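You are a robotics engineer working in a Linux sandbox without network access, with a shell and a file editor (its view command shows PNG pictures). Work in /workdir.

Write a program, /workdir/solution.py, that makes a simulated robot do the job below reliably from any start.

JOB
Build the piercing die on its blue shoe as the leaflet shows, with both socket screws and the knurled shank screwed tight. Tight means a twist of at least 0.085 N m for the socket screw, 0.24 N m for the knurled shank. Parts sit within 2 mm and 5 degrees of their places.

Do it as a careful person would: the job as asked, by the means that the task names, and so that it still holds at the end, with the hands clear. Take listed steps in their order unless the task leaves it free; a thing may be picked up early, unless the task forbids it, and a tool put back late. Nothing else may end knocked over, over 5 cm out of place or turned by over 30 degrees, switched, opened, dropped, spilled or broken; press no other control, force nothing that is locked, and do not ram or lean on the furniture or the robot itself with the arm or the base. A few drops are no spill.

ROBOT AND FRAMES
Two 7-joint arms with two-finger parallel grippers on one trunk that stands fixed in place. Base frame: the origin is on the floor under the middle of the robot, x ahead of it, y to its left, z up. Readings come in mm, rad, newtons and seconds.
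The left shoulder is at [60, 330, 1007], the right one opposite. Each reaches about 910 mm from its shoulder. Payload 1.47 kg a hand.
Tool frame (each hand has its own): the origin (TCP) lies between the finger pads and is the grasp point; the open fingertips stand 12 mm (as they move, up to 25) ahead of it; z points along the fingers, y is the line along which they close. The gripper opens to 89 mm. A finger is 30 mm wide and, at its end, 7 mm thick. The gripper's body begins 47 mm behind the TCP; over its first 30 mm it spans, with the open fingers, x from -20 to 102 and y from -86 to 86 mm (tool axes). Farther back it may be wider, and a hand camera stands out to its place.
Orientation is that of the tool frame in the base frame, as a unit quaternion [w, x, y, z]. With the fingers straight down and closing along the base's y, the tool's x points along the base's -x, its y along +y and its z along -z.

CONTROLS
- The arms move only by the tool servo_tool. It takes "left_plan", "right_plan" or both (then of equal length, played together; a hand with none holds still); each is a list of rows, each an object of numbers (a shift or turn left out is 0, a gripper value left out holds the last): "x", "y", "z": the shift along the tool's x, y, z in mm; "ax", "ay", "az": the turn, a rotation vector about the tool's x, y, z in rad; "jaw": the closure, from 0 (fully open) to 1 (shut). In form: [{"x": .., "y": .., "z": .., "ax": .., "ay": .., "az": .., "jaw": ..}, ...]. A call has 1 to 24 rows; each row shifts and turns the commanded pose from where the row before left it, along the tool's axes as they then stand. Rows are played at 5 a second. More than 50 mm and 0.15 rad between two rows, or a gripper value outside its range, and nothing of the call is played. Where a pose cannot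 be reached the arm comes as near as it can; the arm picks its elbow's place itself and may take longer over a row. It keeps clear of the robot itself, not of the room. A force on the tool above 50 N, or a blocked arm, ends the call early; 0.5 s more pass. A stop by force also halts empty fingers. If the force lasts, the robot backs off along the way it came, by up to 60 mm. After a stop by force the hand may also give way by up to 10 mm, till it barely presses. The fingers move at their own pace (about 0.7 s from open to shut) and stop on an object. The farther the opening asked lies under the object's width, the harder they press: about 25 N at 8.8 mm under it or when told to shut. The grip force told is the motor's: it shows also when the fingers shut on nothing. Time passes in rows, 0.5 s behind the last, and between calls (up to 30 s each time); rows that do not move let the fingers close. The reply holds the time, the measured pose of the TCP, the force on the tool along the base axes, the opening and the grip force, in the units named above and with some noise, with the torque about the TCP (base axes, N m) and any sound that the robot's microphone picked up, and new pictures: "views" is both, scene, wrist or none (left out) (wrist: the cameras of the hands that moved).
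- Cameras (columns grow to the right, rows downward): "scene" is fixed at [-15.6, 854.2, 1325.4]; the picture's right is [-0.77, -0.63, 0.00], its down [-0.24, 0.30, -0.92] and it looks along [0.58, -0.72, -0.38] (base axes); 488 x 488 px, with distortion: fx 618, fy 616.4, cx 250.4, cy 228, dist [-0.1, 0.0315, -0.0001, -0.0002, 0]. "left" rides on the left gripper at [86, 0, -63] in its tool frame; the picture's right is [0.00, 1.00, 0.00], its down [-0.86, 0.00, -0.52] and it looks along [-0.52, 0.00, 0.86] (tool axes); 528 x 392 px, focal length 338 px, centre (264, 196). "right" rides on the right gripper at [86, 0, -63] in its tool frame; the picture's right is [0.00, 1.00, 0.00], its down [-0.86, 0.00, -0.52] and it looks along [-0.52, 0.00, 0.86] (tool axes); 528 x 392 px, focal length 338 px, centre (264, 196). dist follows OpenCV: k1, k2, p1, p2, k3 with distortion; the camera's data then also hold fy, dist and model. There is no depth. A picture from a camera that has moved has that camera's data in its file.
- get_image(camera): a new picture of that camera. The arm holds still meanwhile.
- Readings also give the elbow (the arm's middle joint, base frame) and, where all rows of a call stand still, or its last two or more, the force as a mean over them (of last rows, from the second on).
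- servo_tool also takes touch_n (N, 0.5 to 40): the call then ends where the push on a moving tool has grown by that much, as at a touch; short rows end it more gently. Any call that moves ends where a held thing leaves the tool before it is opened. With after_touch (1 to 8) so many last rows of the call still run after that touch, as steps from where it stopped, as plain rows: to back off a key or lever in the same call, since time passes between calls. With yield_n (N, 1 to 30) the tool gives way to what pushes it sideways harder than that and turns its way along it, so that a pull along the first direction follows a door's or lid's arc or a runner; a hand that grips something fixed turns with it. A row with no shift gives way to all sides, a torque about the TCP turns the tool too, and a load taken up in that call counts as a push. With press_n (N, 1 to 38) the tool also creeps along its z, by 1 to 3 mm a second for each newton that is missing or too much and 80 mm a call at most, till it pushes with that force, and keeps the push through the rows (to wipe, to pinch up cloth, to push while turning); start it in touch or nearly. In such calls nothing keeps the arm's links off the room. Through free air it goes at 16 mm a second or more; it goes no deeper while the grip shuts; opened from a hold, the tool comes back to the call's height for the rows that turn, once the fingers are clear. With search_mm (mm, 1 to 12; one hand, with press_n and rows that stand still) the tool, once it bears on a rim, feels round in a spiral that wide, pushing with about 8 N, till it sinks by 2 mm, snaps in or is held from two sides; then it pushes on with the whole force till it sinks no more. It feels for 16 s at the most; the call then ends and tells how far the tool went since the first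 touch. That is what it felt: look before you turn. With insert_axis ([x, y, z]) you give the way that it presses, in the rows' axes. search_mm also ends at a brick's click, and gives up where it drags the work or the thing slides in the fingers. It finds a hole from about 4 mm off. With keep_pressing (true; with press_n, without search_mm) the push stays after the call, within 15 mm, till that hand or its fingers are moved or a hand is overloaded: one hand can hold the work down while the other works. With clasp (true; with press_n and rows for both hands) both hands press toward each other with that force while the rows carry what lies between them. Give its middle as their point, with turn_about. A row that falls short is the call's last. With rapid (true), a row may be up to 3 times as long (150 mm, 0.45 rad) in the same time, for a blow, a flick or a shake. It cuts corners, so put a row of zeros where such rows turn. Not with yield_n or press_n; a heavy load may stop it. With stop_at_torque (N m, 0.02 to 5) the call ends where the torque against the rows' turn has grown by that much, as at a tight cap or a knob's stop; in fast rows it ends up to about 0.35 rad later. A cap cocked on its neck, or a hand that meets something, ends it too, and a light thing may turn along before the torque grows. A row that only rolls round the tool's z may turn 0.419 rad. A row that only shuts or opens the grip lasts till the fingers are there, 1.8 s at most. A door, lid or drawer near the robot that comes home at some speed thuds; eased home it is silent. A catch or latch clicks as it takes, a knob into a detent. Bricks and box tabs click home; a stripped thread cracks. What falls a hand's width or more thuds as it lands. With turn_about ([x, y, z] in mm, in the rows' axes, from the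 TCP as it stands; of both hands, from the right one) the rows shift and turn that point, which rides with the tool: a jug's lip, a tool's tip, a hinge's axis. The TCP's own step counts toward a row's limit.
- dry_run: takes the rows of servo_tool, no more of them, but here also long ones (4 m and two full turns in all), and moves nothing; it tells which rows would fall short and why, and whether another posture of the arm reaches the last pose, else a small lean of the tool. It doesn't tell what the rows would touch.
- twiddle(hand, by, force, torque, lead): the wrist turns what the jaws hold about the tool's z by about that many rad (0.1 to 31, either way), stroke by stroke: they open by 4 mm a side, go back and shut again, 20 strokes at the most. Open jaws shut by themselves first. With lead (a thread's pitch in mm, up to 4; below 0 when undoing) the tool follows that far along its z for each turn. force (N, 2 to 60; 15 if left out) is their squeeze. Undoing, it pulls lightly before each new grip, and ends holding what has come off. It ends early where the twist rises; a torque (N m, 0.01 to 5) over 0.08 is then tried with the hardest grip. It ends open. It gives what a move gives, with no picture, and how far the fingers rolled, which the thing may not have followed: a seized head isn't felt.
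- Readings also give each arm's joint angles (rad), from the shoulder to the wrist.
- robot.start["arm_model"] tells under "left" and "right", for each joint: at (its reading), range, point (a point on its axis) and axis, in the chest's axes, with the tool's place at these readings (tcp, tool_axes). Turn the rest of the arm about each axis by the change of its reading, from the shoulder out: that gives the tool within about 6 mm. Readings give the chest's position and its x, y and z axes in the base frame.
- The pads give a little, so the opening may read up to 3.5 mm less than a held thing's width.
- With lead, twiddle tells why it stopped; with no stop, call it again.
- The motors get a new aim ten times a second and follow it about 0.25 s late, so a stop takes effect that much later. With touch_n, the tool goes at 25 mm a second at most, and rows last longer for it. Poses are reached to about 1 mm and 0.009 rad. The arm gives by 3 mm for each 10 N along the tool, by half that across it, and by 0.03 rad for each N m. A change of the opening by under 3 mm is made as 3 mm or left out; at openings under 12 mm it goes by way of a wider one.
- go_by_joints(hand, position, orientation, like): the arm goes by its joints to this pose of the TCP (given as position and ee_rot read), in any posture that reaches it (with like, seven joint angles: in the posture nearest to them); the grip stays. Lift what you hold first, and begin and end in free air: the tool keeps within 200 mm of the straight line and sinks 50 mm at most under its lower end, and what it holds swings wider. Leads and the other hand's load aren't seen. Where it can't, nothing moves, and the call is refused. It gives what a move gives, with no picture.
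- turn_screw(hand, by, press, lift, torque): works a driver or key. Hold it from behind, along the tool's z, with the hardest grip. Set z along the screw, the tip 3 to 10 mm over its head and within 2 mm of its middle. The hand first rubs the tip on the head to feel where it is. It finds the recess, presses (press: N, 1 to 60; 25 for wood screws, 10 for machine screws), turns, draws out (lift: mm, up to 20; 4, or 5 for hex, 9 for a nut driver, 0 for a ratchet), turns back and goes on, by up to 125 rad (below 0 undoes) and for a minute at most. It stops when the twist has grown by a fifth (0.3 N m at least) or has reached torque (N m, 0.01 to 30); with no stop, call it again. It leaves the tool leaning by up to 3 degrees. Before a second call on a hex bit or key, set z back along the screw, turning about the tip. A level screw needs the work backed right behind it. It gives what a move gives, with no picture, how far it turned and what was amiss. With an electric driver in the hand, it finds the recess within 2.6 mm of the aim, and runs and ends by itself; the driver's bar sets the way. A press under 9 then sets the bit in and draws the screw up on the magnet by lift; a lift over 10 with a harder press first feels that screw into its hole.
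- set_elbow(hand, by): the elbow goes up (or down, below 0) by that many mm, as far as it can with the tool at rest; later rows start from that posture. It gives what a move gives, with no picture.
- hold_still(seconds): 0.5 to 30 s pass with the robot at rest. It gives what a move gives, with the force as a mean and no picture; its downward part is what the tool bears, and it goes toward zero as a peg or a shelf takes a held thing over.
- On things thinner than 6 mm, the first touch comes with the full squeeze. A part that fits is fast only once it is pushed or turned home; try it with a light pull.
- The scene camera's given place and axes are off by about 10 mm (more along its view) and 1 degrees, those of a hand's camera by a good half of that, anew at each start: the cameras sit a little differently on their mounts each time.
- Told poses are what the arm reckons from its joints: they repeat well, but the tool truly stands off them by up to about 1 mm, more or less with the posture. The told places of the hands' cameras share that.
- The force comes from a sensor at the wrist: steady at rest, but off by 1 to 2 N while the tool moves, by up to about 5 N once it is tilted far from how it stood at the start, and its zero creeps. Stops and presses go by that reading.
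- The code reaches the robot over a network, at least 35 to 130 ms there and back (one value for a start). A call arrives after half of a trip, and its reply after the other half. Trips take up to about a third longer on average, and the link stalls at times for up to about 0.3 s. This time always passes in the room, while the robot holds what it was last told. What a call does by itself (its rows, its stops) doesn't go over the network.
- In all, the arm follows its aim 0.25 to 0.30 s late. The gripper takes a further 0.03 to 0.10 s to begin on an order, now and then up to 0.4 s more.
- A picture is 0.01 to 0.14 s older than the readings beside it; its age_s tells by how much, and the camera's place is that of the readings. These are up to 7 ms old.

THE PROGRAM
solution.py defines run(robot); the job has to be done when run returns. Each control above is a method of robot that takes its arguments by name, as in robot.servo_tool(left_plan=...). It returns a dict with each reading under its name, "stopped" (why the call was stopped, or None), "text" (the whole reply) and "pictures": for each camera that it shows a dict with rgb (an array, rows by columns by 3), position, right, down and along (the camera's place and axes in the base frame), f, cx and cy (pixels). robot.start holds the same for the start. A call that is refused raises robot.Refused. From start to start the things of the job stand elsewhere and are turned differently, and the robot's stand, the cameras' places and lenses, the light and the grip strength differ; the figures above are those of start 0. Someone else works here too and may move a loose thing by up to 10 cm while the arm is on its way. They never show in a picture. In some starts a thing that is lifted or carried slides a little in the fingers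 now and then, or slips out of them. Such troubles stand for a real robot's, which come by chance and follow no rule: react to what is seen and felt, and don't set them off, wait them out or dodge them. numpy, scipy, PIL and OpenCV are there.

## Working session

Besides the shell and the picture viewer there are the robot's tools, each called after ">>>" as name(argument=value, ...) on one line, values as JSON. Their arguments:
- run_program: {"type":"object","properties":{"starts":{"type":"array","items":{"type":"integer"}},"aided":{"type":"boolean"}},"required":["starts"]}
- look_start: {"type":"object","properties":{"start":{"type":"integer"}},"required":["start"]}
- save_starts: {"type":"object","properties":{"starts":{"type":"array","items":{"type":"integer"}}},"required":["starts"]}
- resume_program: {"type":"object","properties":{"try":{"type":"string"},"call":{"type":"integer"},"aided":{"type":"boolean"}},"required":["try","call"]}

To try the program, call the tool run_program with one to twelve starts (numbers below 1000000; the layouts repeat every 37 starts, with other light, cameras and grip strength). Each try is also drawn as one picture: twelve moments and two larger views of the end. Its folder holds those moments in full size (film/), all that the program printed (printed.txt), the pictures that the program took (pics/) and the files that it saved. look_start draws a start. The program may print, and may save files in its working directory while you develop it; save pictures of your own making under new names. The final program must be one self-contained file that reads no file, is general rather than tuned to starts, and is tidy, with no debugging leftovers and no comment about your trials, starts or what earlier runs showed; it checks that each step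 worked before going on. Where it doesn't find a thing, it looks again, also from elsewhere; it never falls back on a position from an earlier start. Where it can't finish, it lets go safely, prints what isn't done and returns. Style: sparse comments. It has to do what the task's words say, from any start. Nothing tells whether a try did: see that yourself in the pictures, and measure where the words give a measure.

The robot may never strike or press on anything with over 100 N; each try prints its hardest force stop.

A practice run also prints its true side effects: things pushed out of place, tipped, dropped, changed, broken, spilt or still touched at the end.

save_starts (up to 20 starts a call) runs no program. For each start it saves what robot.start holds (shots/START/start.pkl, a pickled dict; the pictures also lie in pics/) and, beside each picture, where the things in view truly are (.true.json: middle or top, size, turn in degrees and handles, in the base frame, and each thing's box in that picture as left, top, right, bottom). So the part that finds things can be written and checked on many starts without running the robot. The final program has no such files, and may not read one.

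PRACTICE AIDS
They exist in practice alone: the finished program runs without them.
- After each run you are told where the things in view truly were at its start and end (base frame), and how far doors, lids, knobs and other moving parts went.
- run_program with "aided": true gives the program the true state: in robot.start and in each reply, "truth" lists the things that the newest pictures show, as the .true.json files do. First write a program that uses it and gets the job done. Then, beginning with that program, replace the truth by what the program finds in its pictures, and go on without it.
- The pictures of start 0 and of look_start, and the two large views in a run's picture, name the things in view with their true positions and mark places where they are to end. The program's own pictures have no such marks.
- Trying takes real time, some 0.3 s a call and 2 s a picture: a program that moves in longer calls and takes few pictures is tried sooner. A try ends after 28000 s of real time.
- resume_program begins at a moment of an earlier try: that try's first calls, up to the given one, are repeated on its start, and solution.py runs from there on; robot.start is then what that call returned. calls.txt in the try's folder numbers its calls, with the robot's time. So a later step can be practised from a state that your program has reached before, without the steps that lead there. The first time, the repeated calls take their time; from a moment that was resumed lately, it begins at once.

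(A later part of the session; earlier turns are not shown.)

```bash
cd /workdir/dev; sed -n 258,322p src/50_job.py; cat src/40_bench.py
```

```text
                x = clouds[n, :, 0]
                if (bumps[:n + 1].max() > bumps[0] + 2 or x.min() < min(500, cloud[:, 0].min())
                        or x.max() > max(BACK, cloud[:, 0].max())):
                    break
                there = part.moved(part.p + shifts[n])
                ease = self.ease(there.settled(self.z) if room[n].min() > 0 else there, points)
                far = min(distance(there.middle[:2], arm.shoulder[:2]) for arm in self.arms)
                cost = max(far - 680, 0) / 2 + n + 12 * (part.lying and turn % 180 > 0)
                cost += brink(part, there.middle[0] + min(shifts[n, 0], 0) / 2) / 2
                options.append((10 * np.clip(ease, 0, 6) + min(room[n].min(), 45) - cost, shifts[n]))
        return [shift for _, shift in sorted(options, key=lambda option: -option[0])]

    def slides_level(self, part):
        """Whether the fingers must keep their height, as a steady push would bring them down beside the part."""
        return bool(part.shape.tubes) and (part.middle[2] > self.z + 18 or part.shape.body[0] < 4.5)

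    def slider(self, part, shifts):
        """The first of the shifts for which a hand has room, with the arm, its first pose and its opening; or None."""
        points = self.cloud(part)
        sink = UP * (part.middle - part.settled(self.z).middle) * (not self.slides_level(part))
        starts = [(cost, self.merit(arm, *pose, opening, points), arm, pose, opening)
                  for arm in self.arms for cost, pose, opening in footholds(part)]
        starts = [start[2:] for start in sorted(starts, key=lambda start: start[0] - start[1]) if start[1] > 0]
        for may_roll, shift in product((False, True), shifts):
            rolls = part.lying and abs(unit(shift) @ unit(level(part.axis))) < 0.95
            for arm, (p, R), opening in [start for start in starts if (rolls and not start[-1]) == may_roll][:60]:
                if all(self.merit(arm, p + k * shift - sink * (k == 1), R, opening, points) > 0
                       for k in (0.2, 0.4, 0.6, 0.8, 1)):
                    return shift, arm, p, R, opening
        return None

    def slide(self, part, shifts=None):
        """Drags a part under the fingertips out of a spot where it cannot be grasped. Returns where to look for it."""
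        tried = [way for start, way in self.slides if distance(start, part.middle) < 6]
        way = self.slider(part, sorted(shifts or self.escapes(part),
                                       key=lambda shift: sum(unit(shift) @ way > 0.8 for way in tried)))
        if way is None:
            log("slide", part.kind, "no room")
            return part.middle
        shift, arm, p, R, opening = way
        log("slide", part.kind, arm.side, shift, opening, round(heading_of(R)), round(math.degrees(math.acos(-R[2, 2]))))
        self.travel(arm, p + UP * 25, R, opening)
        zero = arm.read("ft_force")[2]
        if not arm.follow((p - UP * 8, R), step=4, touch_n=4, free=False) and arm.p[2] < p[2] + 8:
            if self.slides_level(part):
                floor = Relief([other for other in self.things() if not other.shape.tubes], self.z).height(part.middle)
                low = floor + 1.5 + hand_hang(R, opening)
                start = np.array([*arm.p[:2], max(arm.p[2] - 2.5, low)])
                log("level", start - p, low - p[2])
                arm.follow((start, R), {}, (start + shift, R), step=8, free=False)
            else:
                arm.press(10 + zero, {}, {}, (arm.p + shift, arm.R), {}, step=8)
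        log("slid", arm.pose()[0] - p, arm.read("ft_force"), zero, arm.width)
        self.vain.append((p, R))
        self.slides.append((part.middle, unit(shift)))
        if opening:
            arm.let_go(2 * opening + 2)
        arm.rise(30, step=10)
        return part.middle + level(arm.p - p)

    def make_room(self, part):
        """Draws a rack a little away from a part that lies beside it, once at most. Returns whether it tried."""
        rack = min(self.racks.values(), key=lambda rack: distance(rack.p, part.p), default=None)
        if not rack or rack in self.shoved or not rack.contains(part.middle, 60) or part.middle[2] > self.z + 18:
            return False


# ---------------------------------------------------------------- the bench

# What stands in the two racks: kind, place on the rack, height of the underside over the bench.
RACKS = {
    "left": [("pillar", -40, 30, 6), ("pillar", 40, 30, 6), ("dowel", -45, -30, 6), ("dowel", 0, -30, 6),
             ("shank", 45, -30, 7.5)],
    "right": [("punch", -45, -30, 6), ("punch", 0, -30, 6), ("screw", 45, -30, 6), ("screw", 45, 30, 6),
              ("tube", -30, 30, 22), ("key", -30, 30, 6)],
}
REST_HEIGHT = 13.0
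ON_BENCH = [("die block", 0, 1), ("stripper", 0, 1), ("punch plate", REST_HEIGHT, 1),
            ("backing plate", REST_HEIGHT, 1), ("spring", 0, 2), ("bush", 0, 2)]
REVERSIBLE = ("dowel", "pillar", "spring", "bush")
FLAT = [3, 3, 0, 0, 0, 0.05]
UPRIGHT = [3, 3, 0, 0, 0, 0]
NEUTRAL = [0.0, 0.3, 0.0, 1.9, 0.0, 0.8, 0.0]


class Bench:
    """Knows where things are, and moves the arms among them."""

    def __init__(self, robot):
        self.robot = robot
        self.left, self.right = self.arms = Arm(robot, "left"), Arm(robot, "right")
        self.z = 740.0
        self.shoe = None
        self.racks = {}
        self.homes, self.astray, self.shoved = [], [], []
        self.loose, self.built = [], []
        self.aim = None
        self.vain, self.phantoms, self.slides = [], [], []
        self.mat = None
        self.headroom = 12.0
        self.steps_done = 0

    def things(self, *except_for):
        everything = [self.shoe, *self.built, *self.racks.values(), *self.loose]
        return [part for part in everything if part and not any(part is e for e in except_for)]

    def cloud(self, *except_for):
        return np.vstack([part.cloud() for part in self.things(*except_for)])

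    def nearer_arm(self, p):
        return min(self.arms, key=lambda arm: (bool(arm.held), distance(p, arm.shoulder)))

    def way(self, arm, p, R, width=None):
        """Poses that lead up, across and down to the goal, just high enough to clear everything."""
        relief = Relief(self.things(), self.z + (52 if self.racks else 120), 19)
        poses, needs = arm.sweep(np.array(p, float), R), []
        for pose in poses:
            hull = np.vstack([arm.hull(*pose, opening) for opening in {arm.width, width or arm.width}])
            needs.append(pose[0][2] + (relief.height(hull) - hull[:, 2]).max() + self.headroom)
        needs = maximum_filter1d(needs, 3)
        heights = np.minimum(np.maximum.accumulate(needs), np.maximum.accumulate(needs[::-1])[::-1])
        across = [(arm.within_reach([q[0], q[1], max(q[2], height)], turn, 2), turn)
                  for (q, turn), height in zip(poses, heights)]
        top = across[-1][0] - p
        down = [(p + unit(top) * left, R) for left in (72, 48, 24, 0) if left < np.linalg.norm(top) - 0.01]
        return ([across[0], {}] * bool(arm.p[2] < heights[0] - 1) + [width] * (width is not None) + across[1:]
                + [{}] * bool(down) + down)

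    def aloft(self, arm, p, R, spare):
        """A point near p from which the arm can swing freely."""
        tallest = max([part.cloud()[:, 2].max() for part in self.things()] + [self.z + 120])
        hang = p[2] - arm.hull(p, R, arm.width)[:, 2].min()
        return arm.within_reach([p[0], p[1], max(p[2], tallest + 60 + hang)], R, spare)

    def untwist(self, arm, p, R):
        """Swings the arm, high over the bench, to a posture from which it gets to the pose at ease."""
        ways = [self.way(arm, self.aloft(arm, arm.p, arm.R, spare), arm.R) for spare in (20, 70, 120, 170)]
        arm.follow(*next((way for way in ways if arm.can_follow(way)), ways[-1]), step=33)
        via, posture = self.aloft(arm, p, R, 20), arm.natural(p, R)
        if posture is not None:
            posture = arm.chain.track(posture, [(p, R), (via, R)])
        log("untwist", arm.side, arm.read("joint angles"), "->", posture)
        if not arm.swing(via, R, NEUTRAL if posture is None else posture):
            arm.swing([520, 300 * arm.sign, 1020], pointing(0, 20), NEUTRAL)

    def move(self, arm, p, R, width=None, look=False):
        """Takes the hand to a pose over whatever is in between."""
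        p = np.array(p, float)
        for attempt in range(3):
            way = self.way(arm, p, R, width)
            if attempt or not arm.can_follow(way, arm.natural(p, R)):
                self.untwist(arm, p, R)
                way = self.way(arm, p, R, width)
            if arm.follow(*way, step=33 if arm.held else 46, look=look):
                return
            if arm.reply["stopped"]:
                self.headroom = min(self.headroom + 15, 42)
        raise Trouble(f"the {arm.side} arm cannot get there")

    def travel(self, arm, p, R, width=None, look=False):
        self.park(self.right if arm is self.left else self.left)
        self.move(arm, p, R, width, look)

    def park(self, arm):
        if not arm.parked:
            self.move(arm, [540, 410 * arm.sign, 980], pointing(0, 15))
            arm.parked = True

    def glance(self, arm, x, y, height=280, heading=0, tilt=28):
        R = pointing(heading, tilt)
        self.travel(arm, arm.within_reach([x, y, self.z + height], R, 6), R, None if arm.held else OPEN, look=True)
        return arm.view()

    def overview(self, wide=False):
        """Pictures of the whole working area from both hands."""
        places = [(600, 250, 280, 28), (760, 180, 230, 36), (590, 50, 260, 28)]
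        if wide:
            places = [(580, 400, 240, 28), (740, 400, 220, 36), (760, 200, 210, 36), (730, 30, 210, 36),
                      (560, 40, 220, 25), (560, 220, 220, 25)]
        return [self.glance(arm, x, y * arm.sign - 45, height, 0, tilt)
                for arm in self.arms for x, y, height, tilt in places]

    def look_round(self, point):
        """Three pictures of a place from different sides."""
        arm = self.nearer_arm(point)
        heading, views = arm.radial(point), []
        least = np.clip((distance(point[:2], arm.shoulder[:2]) - 400) / 8, 12, 33)
        for aside, tilt in ((70, least), (0, least + 12), (-70, least)):
            spot = point + spin(heading) @ [15 - 2.7 * tilt + 15 * bool(aside), aside, 0]
            views.append(self.glance(arm, *spot[:2], 160, heading, tilt))
        return views

    def find(self, kind, views, z, count=1, known=()):
        """Up to `count` upright parts of that kind, other than the known ones."""
        found = []
        for guess in scan(kind, views, z, 3 * count + 6):
            if guess.score < 0.25 or any(k.contains(guess.middle, 2) or k.contains(guess.top, 2) for k in known):
                continue
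            part = fit(guess, views, FLAT if guess.shape.slabs else UPRIGHT, others=known)
            if part.score > 0.45 and tint_suits(part, views, self.mat):
                found.append((guess.score + part.score, part))
        chosen = []
        for _, part in sorted(found, key=lambda pair: -pair[0]):
            if len(chosen) < count and not any(c.contains(part.middle, 5) for c in chosen):
                chosen.append(part)
        return chosen

    def calibrate(self, arm, guess):
        views = []
        x, y = guess.p[:2]
        for dx, dy, height, heading, tilt in ((-30, 30, 175, -25, 30), (-30, 40, 165, -65, 30),
                                              (-50, 10, 160, 10, 18), (-25, 15, 165, -10, 40)):
            views.append(self.glance(arm, x + dx, y + dy * arm.sign, height, heading * arm.sign, tilt))
        start = max((scan("shoe", views[:1], self.z + dz, 1)[0] for dz in (-12, 0, 12)),
                    key=lambda part: part.score - (np.linalg.norm(part.p[:2] - guess.p[:2]) > 30))
        shoe = calibrate(start, views, arm.mount)
        log("calibrate", arm.side, shoe.p, round(shoe.score, 2), arm.mount)
        if shoe.score < 0.6:
            raise Trouble(f"the {arm.side} camera could not be calibrated on the shoe")
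        return shoe

    def take_stock(self, views):
        """Adds what the views show and is not yet known. Returns whether everything is known."""
        for rack in self.find("rack", views, self.z, 2 - len(self.racks), self.things()):
            side = "left" if rack.p[1] > self.shoe.p[1] else "right"
            self.racks[side] = rack
            self.loose += [Part(kind, rack.at(u, v, z), rack.R) for kind, u, v, z in RACKS[side]]
        complete = len(self.racks) == 2
        for kind, z, count in ON_BENCH:
            count -= sum(part.kind == kind for part in self.loose)
            found = self.find(kind, views, self.z + z, count, self.things()) if count else []
            self.loose += found
            complete &= len(found) == count
            if z and found:
                self.homes.append(Part("rest", found[0].p - UP * z, found[0].R @ spin(90)))
                self.loose.append(self.homes[-1].moved())
        return complete

    def survey(self):
        for arm in self.arms:
            arm.parked = arm.swing([540, 330 * arm.sign, 1020], pointing(0, 20), NEUTRAL)
        views = self.overview()
        self.mat = bench_colour(views)
        guesses = [part for view in (views[2], views[5]) for dz in (-15, 0, 15)
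                   for part in scan("shoe", [view], self.z + dz, 2) if tint_suits(part, [view], self.mat)]
        if not guesses:
            raise Trouble("the shoe was not found")
        guess = max(guesses, key=lambda part: part.score)
        a, b = self.calibrate(self.right, guess), self.calibrate(self.left, guess)
        self.shoe = Part("shoe", (a.p + b.p) / 2, spin(a.yaw + wrap(b.yaw - a.yaw, 180) / 2))
        self.z = self.shoe.p[2]
        if not self.take_stock(views):
            self.take_stock(self.overview(wide=True))

    def riders(self, base):
        """What moves with the shoe or a rack."""
        if base is self.shoe:
            return list({*self.built, self.aim} - {None})
        return [part for part in self.loose if part.lean < 10 and base.contains(part.p, 2)]

    def shift(self, base, seen):
        origin, turn = base.p, spin(wrap(seen.yaw - base.yaw, 180))
        for part in [*self.riders(base), base]:
            part.p, part.R = origin + level(seen.p - origin) + turn @ (part.p - origin), turn @ part.R

    def track(self, base, views):
        """Follows the shoe or a rack to where the views show it, if it has been moved."""
        others = self.things(base, *self.riders(base))
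        stayed = fit(base, views, FLAT, others=others)
        found = [fit(guess, views, FLAT, others=others) for guess in scan(base.kind, views, self.z, 3)
                 if guess.score > 0.2 and distance(guess.p, base.p) < 130 and abs(wrap(guess.yaw - base.yaw, 180)) < 50]
        seen = max([stayed, *found], key=lambda part: part.score + 0.08 * (part is stayed))
        log("track", base.kind, seen.p - base.p, round(wrap(seen.yaw - base.yaw, 180), 1), round(seen.score, 2), round(stayed.score, 2))
        if seen.score > 0.45 and tint_suits(seen, views, self.mat):
            self.shift(base, seen)

    def sockets(self, kind):
        """The empty holes into which a part of that kind can drop."""
        places = [Part(kind, rack.at(u, v, z), rack.R) for side, rack in self.racks.items()
                  for other, u, v, z in RACKS[side] if other == kind]
        places += [self.aim.moved()] if self.aim and self.aim.kind == kind else []
        return [place for place in places if all(distance(place.p, part.p) > 5 for part in self.loose)]

    def is_phantom(self, part):
        """Whether the fingers have already shut on nothing at that pose."""
        return any(distance(part.middle, other.middle) < 5 and abs(part.axis @ other.axis) > 0.9
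                   for other in self.phantoms)

    def spot(self, kind, views, near, reach):
        """The part of that kind, in any pose, that best suits the views within reach of a point."""
        known, flat = self.things(), bool(SHAPES[kind].slabs)
        for socket in self.sockets(kind):
            if is_seated(socket, views, self.mat, known, 0.07) and not self.is_phantom(socket):
                return socket
        if flat:
            heights = [0] if kind == "rest" else [0, 9, 22, 37] + [52, 72, 104] * (distance(near, self.shoe.p) < 220)
            guesses = [guess for z in heights for guess in scan(kind, views, self.z + z, 3 if z else 5)]
        else:
            low, high = (np.clip(near[:2] + aside, [FRONT, -660], [BACK, 600]) for aside in (-reach, reach))
            guesses = hunt(kind, views, known, Relief(known, self.z), low, high)
            for guess in guesses[:4] * (kind not in REVERSIBLE):
                guesses.append(guess.moved(guess.at(0, 0, sum(guess.shape.body[1:])), guess.R * [1, -1, -1]))
                guesses[-1].score = guess.score
        found = [pair for guess in guesses if distance(guess.middle[:2], near[:2]) <= 1.5 * reach
                 for pair in self.refine(guess, views)]
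        if found and max(part.score for _, part in found) < (0.62 if flat else 0.5):
            # It may lean on something.
            turns = [(0.35, 0, 0), (0.65, 0, 0), (0, 0.25, 0)] if flat else [(0, 0.25, 0), (0, 0.5, 0)]
            for (rank, part), turn, sign in product(sorted(found, key=lambda pair: -pair[0])[:4], turns, (-1, 1)):
                R = part.settled(self.z).R @ rot(np.multiply(sign, turn))
                guess = part.moved(part.middle - R[:, 2] * part.shape.height / 2, R)
                guess.p[2] += max(0, self.z - guess.cloud()[:, 2].min())
                guess.score = rank - part.score
                found += self.refine(guess, views)
        found = [(rank, part) for rank, part in found
                 if part.score > 0.37 and tint_suits(part, views, self.mat) and not self.is_phantom(part)]
        for rank, part in sorted(found, key=lambda pair: -pair[0])[:4]: log("  guess", kind, part.middle, part.axis, round(rank, 2), round(part.score, 2))
        for view in views: log("spot", kind, view, *[part for _, part in sorted(found, key=lambda pair: -pair[0])[:1]], *known)
        return max(found, key=lambda pair: pair[0], default=(0, None))[1]

    def refine(self, guess, views):
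        """Poses near a guess, each with its rank: how well it suits the views, and whether a part can rest so."""
        known, flat, part = self.things(), bool(guess.shape.slabs), guess
        for reaches in ((6, 4, 3), (2.5, 1.5, 1.5))[part.shape.radius < 15:]:
            part = fit(part, views, [3, 3, 3, 0.1, 0.1, 0.1 * flat], reaches, known, part.R)
        cloud = part.cloud()
        if any(other.contains(part.middle, -2) or other.contains(cloud, -1.5).mean() > 0.15
               or distance(other.middle, part.middle) < 4 for other in known):
            return []
        if part.kind in REVERSIBLE and part.axis[2] < 0:
            part.p, part.R = part.top, part.R * [1, -1, -1]
        settled = part.settled(self.z)
        borne = cloud[:, 2].min() > self.z - 4 and any(other.contains(cloud, 5).any() for other in known)
        poses = [(guess.score + part.score - (0.06 if borne else 0.14), part)]
        if distance(settled.middle, part.middle) < 15:
            settled = fit(settled, views, FLAT if flat or part.lying else UPRIGHT, others=known)
            poses.append((guess.score + settled.score, settled))
        return poses

    def search(self, kind, near):
        """Finds a part that is not where it was: first near that place, then all over the bench."""
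        views = self.look_round(near)
        for base in (self.shoe, *self.racks.values()):
            if distance(base.p[:2], near[:2]) < 130:
                self.track(base, views)
        part = self.spot(kind, views, near, 130)
        if part is None:
            part = self.spot(kind, self.overview(wide=True), self.shoe.p, 700)
        if part and distance(part.middle[:2], near[:2]) > 60:
            part = self.spot(kind, self.look_round(part.middle), part.middle, 50)
        if part is None:
            raise Trouble(f"the {kind} was not found")
        log("found", kind, part.middle, part.axis, round(part.yaw, 1), truth(kind))
        self.loose.insert(0, part)
        return part

    def forget(self, part):
        self.loose = [other for other in self.loose if other is not part]

    def find_anew(self, part, near=None):
        self.forget(part)
        return self.search(part.kind, part.middle if near is None else near)

    def locate(self, kind):
        """A loose part of that kind."""
        for arm in self.arms:
            if arm.dropped:
                part, arm.dropped = arm.dropped, None
                self.search(part.kind, part.middle)
        return next((part for part in self.loose if part.kind == kind), None) or self.search(kind, self.shoe.top)
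```

```bash
cd /workdir/dev; cat src/30_arm.py; cat hooks.py | head -120
```

```text
# ---------------------------------------------------------------- arms

OPEN = 88.8


def floats(values):
    return [float(v) for v in values]


def heading_of(R):
    return bearing(np.cross(UP, R[:, 1]))


def hand_hang(R, width):
    """How far the hand hangs below the TCP; the fingertips' corners are rounded."""
    centres, halves = hand_boxes(width)
    lows = centres @ R[2] - halves @ abs(R[2])
    lows[:2] += 2.5 * (abs(R[2, 0]) + abs(R[2, 2]) - math.hypot(R[2, 0], R[2, 2]))
    return -lows.min()


class Chain:
    """An arm's joints. Foretells how the servo, which moves them as little as it can, will follow a path."""

    def __init__(self, start, side):
        model, chest = start["arm_model"][side], np.array(start["chest position"])
        self.zero, self.limits = np.array(model["at"]), np.array(model["range"])
        self.points, self.axes = chest + model["point"], unit(np.array(model["axis"]))
        self.tcp, self.R = chest + model["tcp"], rot(rotvec(np.transpose(model["tool_axes"])))

    def step(self, joints, p, R, wish=np.zeros(7)):
        """Joints that lie nearer to the pose and follow the wish where they are free to, and the miss so far."""
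        turn, shift, points, axes = np.eye(3), np.zeros(3), [], []
        for point, axis, own in zip(self.points, self.axes, rot(self.axes * (joints - self.zero)[:, None])):
            points.append(turn @ point + shift)
            axes.append(turn @ axis)
            turn = turn @ own
            shift = points[-1] - turn @ point
        tcp = turn @ self.tcp + shift
        jacobian = np.hstack([np.cross(axes, tcp - points) / 300, axes]).T
        miss = np.append((p - tcp) / 300, rotvec(R @ self.R.T @ turn.T))
        change = wish + jacobian.T @ np.linalg.solve(jacobian @ jacobian.T + 1e-4 * np.eye(6), miss - jacobian @ wish)
        return joints + change / max(1.0, 3 * abs(change).max()), np.linalg.norm(miss)

    def allows(self, joints, miss):
        return miss < 0.008 and (joints > self.limits[:, 0] + 0.1).all() and (joints < self.limits[:, 1] - 0.1).all()

    def track(self, joints, poses):
        """The joints at the end of a path, or None if it cannot be followed."""
        for (p0, R0), (p1, R1) in zip(poses, poses[1:]):
            turn = rotvec(R0.T @ R1)
            for t in np.linspace(0, 1, int(np.linalg.norm(p1 - p0) / 20 + np.linalg.norm(turn) / 0.1) + 2)[1:]:
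                for _ in range(4):
                    joints, miss = self.step(joints, p0 + (p1 - p0) * t, R0 @ rot(turn * t))
                    if miss < 0.004:
                        break
                if not self.allows(joints, miss):
                    return None
        return joints


class Arm:
    """Moves one arm by absolute poses. `p` and `R` follow the commanded pose, `held` is in the tool frame,
    and `dropped` is a part that has left the fingers and has not been seen since."""

    def __init__(self, robot, side):
        self.robot, self.side = robot, side
        self.sign = 1 if side == "left" else -1
        self.chain = Chain(robot.start, side)
        self.shoulder = self.chain.points[0]
        self.mount = np.zeros(6)
        self.reply = robot.start
        self.p, self.R = self.pose()
        self.readings = 1
        self.held = None
        self.held_width = 0.0
        self.dropped = None
        self.parked = False

    def read(self, name):
        return np.array(self.reply[f"{self.side}_{name}"], float)

    def pose(self):
        w, x, y, z = self.read("ee_rot")
        return self.read("position"), Rotation.from_quat([x, y, z, w]).as_matrix()

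    @property
    def width(self):
        return float(self.read("width"))

    def load(self, pose=None):
        """The held part in the base frame."""
        p, R = pose or self.pose()
        return self.held.moved(p + R @ self.held.p, R @ self.held.R)

    def hold(self, part):
        p, R = self.pose()
        self.held = part.moved(R.T @ (part.p - p), R.T @ part.R)
        self.held_width = self.width

    def stopped_by(self, words):
        return words in str(self.reply["stopped"])

    def check_grip(self):
        if self.held and (self.stopped_by("left the tool") or self.width < 0.6 * self.held_width):
            self.dropped, self.held = self.load(), None
            raise Trouble(f"the {self.dropped.kind} slipped out of the fingers")

    def radial(self, p):
        return bearing(np.subtract(p, self.shoulder))

    def roll(self, p, R):
        """How far the camera is turned away from the far side, in degrees."""
        return wrap(heading_of(R) - self.radial(p))

    def natural(self, p, R):
        """The joints at a pose with the elbow up and the wrist least twisted, or None if there are none."""
        joints = np.radians([-self.sign * self.radial(p), 25, 0, 105, 0, 45, self.sign * self.roll(p, R)])
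        for k in range(36):
            joints, miss = self.chain.step(joints, p, R, joints * [0, 0, -0.3, 0, -0.3, 0, 0] * (k < 30))
        return joints if self.chain.allows(joints, miss) else None

    def can_follow(self, items, posture=None):
        """Whether the arm will get along a path, and end near the posture if one is given."""
        poses = [(self.p, self.R)] + [item for item in items if isinstance(item, tuple)]
        joints = self.chain.track(self.read("joint angles"), poses)
        return joints is not None and (posture is None or abs(joints - posture)[[2, 4]].max() < 0.9)

    def within_reach(self, p, R, spare):
        """The point, drawn toward the shoulder as far as it takes."""
        p = np.array(p, float)
        for _ in range(80):
            if self.spare_reach(p, R) < spare:
                p[:2] += 5 * unit(self.shoulder - p)[:2]
        return p

    def wrist(self, p, R):
        """The tool's axis level with the wrist, and the wrist's place when the arm is stretched."""
        centre = p - 246.8 * R[:, 2]
        toward = self.shoulder - centre
        return centre, centre + 76 * unit(toward - (toward @ R[:, 2]) * R[:, 2])

    def spare_reach(self, p, R):
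        return 648.8 - np.linalg.norm(self.shoulder - self.wrist(p, R)[1])

    def clearance(self, p, R, width, points):
        """Distance from the hand and the forearm to the nearest of the points that rise above the fingertips;
        below zero where they overlap."""
        centres, halves = hand_boxes(width)
        points = points[points[:, 2] > p[2] - hand_hang(R, width) - 0.3]
        local = (points - p) @ R
        local = local[(abs(local[:, 0] - 25) < 115) & (abs(local[:, 1]) < 115) & (local[:, 2] < 50)]
        gap = 25.0
        if len(local):
            out = abs(local[:, None] - centres) - halves
            gap = (np.sqrt((np.maximum(out, 0) ** 2).sum(2)) + np.minimum(out.max(2), 0)).min()
        centre, wrist = self.wrist(p, R)
        tall = points[points[:, 2] > wrist[2] - 80]
        for a, b in ((centre, wrist), (wrist, self.shoulder)) if len(tall) else ():
            t = np.clip((tall - a) @ (b - a) / ((b - a) @ (b - a)), 0, 1)
            gap = min(gap, np.linalg.norm(tall - a - t[:, None] * (b - a), axis=1).min() - 52)
        return min(gap, 25.0)

    def hull(self, p, R, width):
        """Points on the hand, its wrist and its load, which may have slid down."""
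        centres, halves = hand_boxes(width)
        local = (centres[:, None] + np.vstack([CORNERS, CORNERS * [1, 0, 1]]) * halves[:, None]).reshape(-1, 3)
        points = [local @ R.T + p, circle(*(self.wrist(p, R)[1] - 50 * UP), 40, 30)[:, :3]]
        return np.vstack(points + ([self.load((p, R)).cloud() - 10 * UP] if self.held else []))

    def sweep(self, p, R):
        """Poses from the present one to the goal, turning the way that does not wind up the wrist."""
        first, last = (self.radial(q) for q in (self.p, p))
        start, end = first + self.roll(self.p, self.R), last + self.roll(p, R)
        lean = spin(-start) @ self.R
        turn = rotvec(lean.T @ spin(-end) @ R)
        n = math.ceil(max(np.linalg.norm(p - self.p) / (32 if self.held else 45),
                          (math.radians(abs(end - start)) + np.linalg.norm(turn)) / 0.135, 1))
        return [(self.p + (p - self.p) * t, spin(start + (end - start) * t) @ lean @ rot(turn * t))
                for t in np.linspace(0, 1, n + 1)]

    def rows_to(self, p, R, step, turn_step):
        turn = rotvec(self.R.T @ R)
        n = max(1, math.ceil(max(np.linalg.norm(p - self.p) / step, np.linalg.norm(turn) / turn_step)))
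        rows = [dict(zip(("x", "y", "z", "ax", "ay", "az"),
                         floats([*((self.R @ rot(turn * i / n)).T @ (p - self.p) / n), *(turn / n)])))
                for i in range(n)]
        self.p, self.R = np.array(p, float), R
        return rows

    def follow(self, *items, step=46.0, settle=1, look=False, free=True, **options):
        """Plays poses (p, R), openings (a number) and plain rows. Returns whether it got to the end."""
        rows = []
        for item in items:
            if isinstance(item, tuple):
                rows += self.rows_to(np.array(item[0], float), item[1], step, 0.4 if "rapid" in options else 0.14)
            else:
                rows.append(item if isinstance(item, dict) else {"jaw": float(np.clip(1 - item / OPEN, 0, 1))})
        rows += [{}] * settle
        self.parked = False
        for first in range(0, len(rows), 24):
            views = {"views": "wrist"} if look and first + 24 >= len(rows) else {}
            self.reply = self.robot.servo_tool(**{self.side + "_plan": rows[first:first + 24]}, **views, **options)
            short = self.reply["stopped"] or "out of reach" in self.reply["text"]
            if short or "press_n" in options:
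                self.resync()
            self.check_grip()
            if short:
                return False
        if free and settle:
            self.readings = min(self.readings + 1, 6)
            p, R = self.pose()
            self.p = self.p + (p - self.p) / self.readings
            self.R = self.R @ rot(rotvec(self.R.T @ R) / self.readings)
        return True

    def resync(self):
        self.p, self.R = self.pose()
        self.readings = 0

    def go(self, *items, **options):
        if not self.follow(*items, **options):
            raise Trouble(f"the {self.side} arm was stopped on its way")

    def rise(self, by, *items, **options):
        self.go((self.p + UP * by, self.R), *items, **options)

    def press(self, force, *items, **options):
        """Plays the items while the tool pushes straight down."""
        return self.follow(*items, press_n=float(np.clip(force, 1, 38)), insert_axis=floats(-self.R[2]), settle=0,
                           **options)

    def approach(self, p, R, point, *first, tolerance=0.45):
        """Goes to a pose and corrects until a point that rides with the tool (given in its frame) is there.

        Returns whether nothing was in the way.
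        """
        if not self.follow(*first, (p, R), step=20, touch_n=12):
            return False
        for _ in range(3):
            now_p, now_R = self.pose()
            error = (p + R @ point - now_p - now_R @ point) * [1, 1, 0]
            if np.linalg.norm(error) < tolerance:
                break
            self.go((self.p + 0.8 * error, self.R), free=False)
        return True

    def let_go(self, opening):
        if self.held:
            self.dropped, self.held = self.load(), None
        if not self.follow(opening, {}, free=False):
            self.go(opening, {}, free=False)

    def view(self):
        picture = (self.reply.get("pictures") or {}).get(self.side)
        if picture is None:
            picture = self.robot.get_image(camera=self.side)["pictures"][self.side]
        return View(picture, self.read("position"), self.width, self.mount)

    def swing(self, p, R, posture):
        """Goes to a pose by the joints. Returns whether that could be done."""
        x, y, z, w = Rotation.from_matrix(R).as_quat()
        try:
            self.reply = self.robot.go_by_joints(hand=self.side, position=floats(p), orientation=floats([w, x, y, z]),
                                                 like=floats(posture))
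        except self.robot.Refused as refusal:
            log("refused", refusal)
            return False
        self.parked = False
        self.resync()
        self.check_grip()
        return True


# ---- development hooks
import pickle as _pickle, time as _time, traceback as _tb
np.set_printoptions(precision=2, suppress=True, linewidth=200)
_L = open("log.txt", "w")
_REC = []
_STATE = {"t": 0, "n": 0, "truth": {}}
def log(*a):
    txt = [x for x in a if not isinstance(x, (View, Part))]
    views = [x for x in a if isinstance(x, View)]
    tag = ""
    if views:
        v = views[0]
        _REC.append(dict(tag=" ".join(str(x) for x in txt[:2])[:24], rgb=v.rgb, focal=v.focal, centre=v.centre, tool_R=v.tool_R, tcp=v.tcp, width=v.width, mount=v.mount.copy(), truth=_STATE["truth"], mat=_STATE.get("mat"),
                         parts=[(x.kind, x.p.copy(), x.R.copy()) for x in a if isinstance(x, Part)]))
        tag = "#%d" % (len(_REC) - 1)
    print("%4d %5.0f" % (_STATE["n"], _STATE["t"]), *[round(float(x), 2) if isinstance(x, float) else x for x in txt], tag, file=_L, flush=True)
_TAB = np.array([[829.0, -161.0], [879.0, -156.0], [836.0, -220.0], [858.0, -197.0], [884.0, -129.0], [817.0, -126.0], [822.0, -173.0], [861.0, -209.0], [817.0, -202.0], [844.0, -174.0], [813.0, -225.0], [820.0, -224.0], [816.0, -213.0], [800.0, -166.0], [846.0, -163.0], [870.0, -193.0], [828.0, -206.0], [853.0, -161.0], [855.0, -199.0], [840.0, -170.0], [862.0, -207.0], [821.0, -174.0], [850.0, -210.0], [865.0, -179.0], [859.0, -181.0], [872.0, -133.0], [829.0, -147.0], [853.0, -169.0], [833.0, -189.0], [867.0, -183.0], [851.0, -204.0], [824.0, -220.0], [859.0, -191.0], [837.0, -154.0], [850.0, -179.0], [849.0, -211.0], [831.0, -174.0]])
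_NAMES = {"dowel": "dowel", "die block": "die block", "bush": "bush", "stripper": "stripper", "screw": "screw", "pillar": "pillar", "spring": "spring", "punch plate": "punch plate", "punch": "piercing", "backing plate": "backing", "shank": "shank", "rest": "rest"}
def truth(kind):
    t = _STATE["truth"]
    t = t.get("things", []) if isinstance(t, dict) else t
    return "T" + str([[round(c) for c in x["centre"]] + [round(x.get("yaw", 0)), round(x.get("tilt", 0))] for x in t if _NAMES[kind] in x["name"]]).replace(" ", "")
def dev_mode(name): return _STATE.get("layout") in MODES.get(name, ())
def dev(job):
    b = [p for p in job.loose if p.kind == "backing plate"]
    _STATE["layout"] = int(np.linalg.norm(_TAB - b[0].p[:2], axis=1).argmin()) if b else -1
    _STATE["mat"] = job.mat
    log("layout", _STATE["layout"], __import__("os").getcwd())
    if dev_mode("drop"):
        job.persist(job.bring_within_reach, "backing plate", attempts=2); job.tidy_rests()
        drop_test(job); return True
    if "experiment" in globals() and not dev_mode("full"):
        experiment(job); return True
    return False
def dev_torque(arm, arc, half, width, torque, kind):
    if not dev_mode("torque"): return
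    for k in (1.3, 1.7, 2.2, 3.0):
        arm.go(width + 7, {}, *arc(wrap(heading_of(arm.R) - arm.radial(arm.p)), half, 20)[1:], rapid=True)
        arm.follow(0, *arc(half, half - 60, 4)[1:], free=False, settle=0, stop_at_torque=torque * k)
        log("TORQUE", round(torque * k, 2), arm.stopped_by("torque grew"), round(half - wrap(heading_of(arm.R) - arm.radial(arm.p))), arm.read("torque"), truth(kind))
        if not arm.stopped_by("torque grew"): break
def _state(o): return {k: v for k, v in o.__dict__.items() if k not in ("robot", "arms", "left", "right", "take", "seat", "hover", "feel_in")}
def _plain(x):
    if isinstance(x, Part): return ("Part", x.kind, x.p, x.R)
    if isinstance(x, Chain): return ("Chain", x.__dict__)
    if isinstance(x, list): return [_plain(v) for v in x]
    if isinstance(x, dict): return {k: _plain(v) for k, v in x.items() if k != "pictures"}
    return x
def _rich(x):
    if isinstance(x, tuple) and x and isinstance(x[0], str) and x[0] == "Part": return Part(*x[1:])
    if isinstance(x, tuple) and x and isinstance(x[0], str) and x[0] == "Chain":
        c = Chain.__new__(Chain); c.__dict__.update(x[1]); return c
    if isinstance(x, list): return [_rich(v) for v in x]
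    if isinstance(x, dict): return {k: _rich(v) for k, v in x.items()}
    return x
_SAVES = {}
def dev_save(job):
    _SAVES[_STATE["n"]] = _pickle.dumps(_plain([_state(job), _state(job.left), _state(job.right), _STATE.get("layout")]))
    _pickle.dump(_SAVES, open("saves.pkl", "wb"))
    log("SAVE", _STATE["n"], len(job.built), truth("screw"))
def _time_of(run, call):
    import re
    for l in open("/workdir/runs/%s/calls.txt" % run):
        m = re.match(r"\s*(\d+)\D+?([\d.]+)", l)
        if m and int(m[1]) == call: return float(m[2])
def dev_load(job):
    if not RESUME: return False
    run, call, save, fn = min(RESUME, key=lambda r: abs(_time_of(r[0], r[1]) - job.robot.start["t"]))
    j, l, r, _STATE["layout"] = _rich(_pickle.loads(_pickle.load(open("/workdir/runs/%s/saves.pkl" % run, "rb"))[save]))
    job.__dict__.update(j); job.left.__dict__.update(l); job.right.__dict__.update(r); _STATE["n"] = call; _STATE["mat"] = job.mat
    log("resume", run, call, job.robot.start["t"])
    if call != save:
        for arm in job.arms:
            arm.reply = job.robot.start; arm.resync()
    if fn:
        fn(job); raise SystemExit
    return True
def drop_test(job):
    """releases parts in motion during the carry"""
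    rnd = np.random.default_rng(_STATE["layout"] + SEED)
    take, hover = job.take, job.hover
    counts = dict(DROPS)
    def hovering(arm, place, doubt):
        if counts.get(arm.held.kind, 0) > 0 and not _STATE.get("justdropped"):
            counts[arm.held.kind] -= 1; _STATE["justdropped"] = True
            _STATE["inject"] = (arm.side, int(rnd.integers(2, 9)), float(max(0, 1 - (arm.width + 5) / OPEN)))
        try: return hover(arm, place, doubt)
        finally: _STATE["inject"] = None
    job.hover = hovering
    for kind, seats in STEPS:
        if kind in SKIP: continue
        for local in seats:
            _STATE["justdropped"] = False
            dev_save(job)
            try:
                job.persist(job.install, Part(kind, job.shoe.at(*local), job.shoe.R), attempts=4)
            except Trouble as t:
                log("SKIP", kind, t)
                for arm in job.arms: arm.dropped = None
        if kind in LONG_PLATES: job.tidy_rests()
class _Spy:
    def __init__(s, r):
        s._r = r; s.start = r.start; s.Refused = r.Refused
        if RESUME: s.start = {**_pickle.load(open("/workdir/shots/0/start.pkl", "rb")), **r.start}
    def __getattr__(s, k):
        f = getattr(s._r, k)
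        def g(**kw):
            inj = _STATE.get("inject")
            if inj and k == "servo_tool" and inj[0] + "_plan" in kw:
                rows = kw[inj[0] + "_plan"]; n = min(inj[1], len(rows) - 1)
                rows = [dict(x) for x in rows[:n + 2]]; rows[n]["jaw"] = inj[2]
                r = f(**{inj[0] + "_plan": rows}); _STATE["inject"] = None
                log("DROP row", n, r[inj[0] + "_position"], r["stopped"])
                r["stopped"] = "left the tool"
            else:
                r = f(**kw)
            _STATE["n"] += 1
            if "t" in r: _STATE["t"] = r["t"]
```

```bash
cd /workdir/runs; for s in 212 214 219; do echo == $s; grep -n "slide rack" 030_start$s/log.txt; done; echo; grep -v -E "spot |guess" 030_start212/log.txt | awk '$1>=335 && $1<=380' | cut -c1-260; grep -v -E "spot |guess" 030_start214/log.txt | awk '$1>=305 && $1<=335' | cut -c1-260;  grep -v -E "spot |guess" 030_start219/log.txt | awk '$1>=290 && $1<=320' | cut -c1-260
```

```text
== 212
569: 353   940 slide rack right [ -0. -35.   0.] 0 15 18 
== 214
112:  88   271 slide rack left [ 9.06 33.81  0.  ] 0 15 8 
431: 323   820 slide rack right [ -0. -35.   0.] 0 15 18 
== 219
381: 306   767 slide rack right [-17.5  -30.31   0.  ] 0 0 18 

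 335   896 seen screw [-1.36 -0.16  0.  ] 0.0 score 0.64 #174
 338   900 shut 9.6 20.0 [ 0.2 -0.3 -0.2] [ 0.55  0.23 -0.1 ] 
 339   902 FETCHED screw T[[687,-324,788,-84,1],[747,-318,765,-84,0]] 
 342   910 DROP row screw channel [ 739.9  -191.8   766.24] 69 
 345   917 track rack [ 0.74 -3.26  0.  ] -2.3 0.93 0.93 
 345   917   socket screw [-0.29 -0.27  7.61] 0.14 [0.71 0.28 0.02] 
 345   917   socket screw [-0.2   0.32  4.66] 0.24 [1.1  0.77 0.33] 
 345   917 found screw [ 729.29 -177.73  743.92] [-0.85  0.52  0.08] 148.3 T[[730,-178,744,53,86],[747,-322,765,-86,0]] 
 345   917 plan screw none 
 345   917 plan screw none 
 345   917 plan screw none 
 345   917 slide screw right [59.97 -1.77  0.  ] 3.25 -32 38 
 347   929 level [ 1.56  0.01 -2.72] -3.18 
 348   931   * servo_tool stopped in row 5 (right hand): the held thing left the tool; the commanded pose is now the measured one 
 348   931 slid [19.26  0.11 -3.52] [ 0.  -0.4  0.7] -0.2 2.6 
 353   940 track rack [-0.3  -0.11  0.  ] -0.0 0.91 0.91 
 353   940   socket screw [-0.18 -0.08  7.64] 0.1 [ 0.59  0.17 -0.11] 
 353   940   socket screw [0.18 0.48 4.76] 0.21 [1.02 0.68 0.24] 
 353   940 found screw [ 737.13 -176.68  743.92] [-0.91  0.42  0.08] 155.3 T[[738,-177,744,61,86],[747,-322,765,-86,0]] 
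 353   940 plan screw none 
 353   940 plan screw none 
 353   940 plan screw none 
 353   940 slide rack right [ -0. -35.   0.] 0 15 18 
 354   947   * servo_tool stopped in row 9 (right hand): the force on the tool passed its limit at 70 N (the readings are from after the stop); the commanded pose is now the measured one 
 355   950 untwist right [-0.43  0.53  0.61  1.61 -0.36  0.73  0.02] -> [ 0.01  0.45  0.06  1.6   0.05  0.79 -0.23] 
 359   958 slid [  3.19 -33.04   0.  ] [-0.2  1.4  9.6] -0.2 0.0 
 363   966 track rack [2.29 1.6  0.  ] -0.8 0.93 0.93 
 365   971 untwist right [-0.14  0.33  0.48  1.97 -0.57  0.35  0.55] -> [ 0.22  0.14  0.    2.36 -0.   -0.15  0.  ] 
 368   976   socket screw [0. 0. 0.] 0.0 None 
 368   976   socket screw [-0.05 -0.36  7.28] 0.25 [1.06 0.72 0.25] 
 368   976 found screw [ 737.3  -176.86  743.92] [-0.91  0.41  0.08] 155.8 T[[738,-177,744,61,86],[750,-355,765,-86,0]] 
 368   976 plan screw none 
 368   976 plan screw none 
 368   976 plan screw none 
 368   976 slide screw right [-32.45 -23.39   0.  ] 3.25 -26 53 
 370   989 level [1.38 0.02 0.36] 0.36 
 371   991 slid [-32.42 -23.08  -0.78] [-0.3 -0.4 -0.2] -0.1 3.2 
 376  1002 track rack [-0.06  0.38  0.  ] 0.1 0.93 0.93 
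 376  1002   socket screw [-0.43  0.45  7.07] 0.11 [ 0.66  0.23 -0.04] 
 376  1002   socket screw [-0.47 -0.42  7.09] 0.2 [0.89 0.55 0.12] 
 376  1002 found screw [ 734.57 -179.04  743.92] [-0.93  0.36  0.08] 158.9 T[[735,-179,744,-95,86],[750,-355,765,-86,0]] 
 376  1002 plan screw none 
 376  1002 plan screw none 
 376  1002 plan screw none 
 376  1002 slide screw right [  3.11 -19.76   0.  ] 3.25 -22 30 
 378  1014 level [ 0.85 -0.02 -1.38] -1.38 
 379  1016 slid [  3.55 -19.82  -2.03] [-0.1 -0.5  0.1] -0.3 2.6 
 305   772 shut 9.7 28.1 [-0.7  1.8 -0.7] [0.72 0.48 0.4 ] 
 306   773 FETCHED screw T[[621,-261,768,-65,85],[722,-299,766,-37,86]] 
 309   782 DROP row screw round [ 774.57 -174.45  763.16] 46 
 312   790 track rack [0.37 0.47 0.  ] 0.3 0.84 0.84 
 312   790   socket screw [ 0.43  0.06 -0.2 ] 0.2 [ 0.34 -0.08 -0.3 ] 
 312   790   socket screw [-0.08  0.14  4.57] 0.2 [0.88 0.55 0.12] 
 312   790 found screw [ 765.83 -179.63  743.59] [-0.91 -0.41  0.08] -155.9 T[[768,-181,744,99,86],[722,-299,766,-37,86]] 
 312   790 plan screw none 
 312   790 plan screw none 
 312   790 plan screw none 
 312   790 slide screw right [35.21 48.58  0.  ] 3.25 26 28 
 314   800 level [0.68 0.6  0.23] 0.23 
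 315   803 slid [35.98 49.5  -0.2 ] [ 0.4  1.4 -0.3] -0.8 2.9 
 320   813 track shoe [ 0.14 -0.03  0.  ] -0.0 0.64 0.64 
 320   813   socket screw [-0.03 -0.    7.5 ] 0.03 None 
 320   813   socket screw [-0.13 -0.74  4.15] 0.17 [ 0.71  0.38 -0.04] 
 323   820   socket screw [-0.06 -0.76  0.22] 0.18 [ 0.28 -0.13 -0.35] 
 323   820   socket screw [0.01 0.15 4.6 ] 0.21 [0.84 0.51 0.08] 
 323   820 found screw [ 766.09 -180.25  743.59] [-0.91 -0.42  0.08] -155.3 T[[768,-181,744,99,86],[722,-299,766,-37,86]] 
 323   820 plan screw none 
 323   820 plan screw none 
 323   820 plan screw none 
 323   820 slide rack right [ -0. -35.   0.] 0 15 18 
 324   826   * servo_tool stopped in row 9 (right hand): the force on the tool passed its limit at 54 N (the readings are from after the stop); the commanded pose is now the measured one 
 325   828 untwist right [-0.08  0.58  0.19  1.45 -0.07  0.72 -0.16] -> [ 0.03  0.56  0.05  1.42  0.04  0.85 -0.21] 
 329   837 slid [  3.62 -30.99  -0.67] [-1.3  4.6  9. ] -0.2 0.0 
 333   844 track rack [2.74 5.19 0.  ] -0.5 0.95 0.5 
 291   721 shut 14.1 21.2 [-0.3 -0.2  0.2] [ 0.07 -0.57  0.13] 
 292   722 FETCHED punch T[[579,-121,770,-161,86],[674,-291,765,-91,0]] 
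 296   733 DROP row punch channel [ 714.   -201.14  761.39] 18 
 299   741 track rack [0.21 0.26 0.  ] -0.0 0.93 0.93 
 299   741   socket punch [-0.06 -0.16  0.04] 0.23 [ 0.64  0.23 -0.06] 
 299   741   socket punch [-1.07 -0.94  3.91] 0.86 [ 0.02 -0.17 -0.08] 
 299   741 found punch [ 751.23 -174.85  745.71] [ 0.9  -0.42  0.06] -25.1 T[[752,-177,746,62,87],[674,-291,765,-91,0]] 
 299   741 plan punch none 
 299   741 plan punch none 
 299   741 plan punch none 
 299   741 slide punch right [ -8.5  -18.11   0.  ] 0 -60 8 
 302   757 slid [ -5.72 -15.53  -0.87] [-3.2  0.6  9.9] -0.3 0.0 
 306   767 track rack [ 0.   -0.32  0.  ] 0.1 0.89 0.89 
 306   767   socket punch [-0.24  0.35  7.52] 0.17 [ 0.57  0.15 -0.13] 
 306   767   socket punch [-0.49  0.75  0.48] 0.67 [ 0.06 -0.15 -0.01] 
 306   767 found punch [ 748.43 -183.9   745.71] [ 0.87 -0.48  0.06] -28.9 T[[749,-186,746,66,87],[675,-291,765,-91,0]] 
 306   767 plan punch none 
 306   767 plan punch none 
 306   767 plan punch none 
 306   767 slide rack right [-17.5  -30.31   0.  ] 0 0 18 
 307   774   * servo_tool stopped in row 10 (right hand): the force on the tool passed its limit at 65 N (the readings are from after the stop); the commanded pose is now the measured one 
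 308   776 untwist right [-0.48  0.5   0.65  1.67 -0.49  0.7   0.37] -> [ 0.08  0.41 -0.02  1.66 -0.02  0.76  0.08] 
 311   782 slid [ 0.72  0.63 16.08] [-0.7 -0.3  0.9] -0.3 0.0 
 315   790 track rack [0.13 0.84 0.  ] -0.0 0.89 0.89 
 317   794 untwist right [-0.14  0.36  0.49  1.93 -0.6   0.36  0.57] -> [ 0.21  0.17 -0.    2.33  0.   -0.14 -0.  ] 
 320   798 track rack [ 0.07 -0.33  0.  ] -0.2 0.89 0.89 
 320   798   socket punch [ 0.25 -0.    4.43] 0.21 [ 0.6   0.19 -0.1 ] 
 320   798   socket punch [ 0.25 -1.5   6.67] 0.59 [ 0.16 -0.05  0.08] 
 320   798 found punch [ 748.29 -184.04  745.71] [ 0.87 -0.49  0.06] -29.3 T[[749,-186,746,66,87],[675,-291,765,-91,0]] 
 320   798 plan punch none 
 320   798 plan punch none 
 320   798 plan punch none 
 320   798 slide punch right [-17.19 -10.22   0.  ] 0 -60 8 
```

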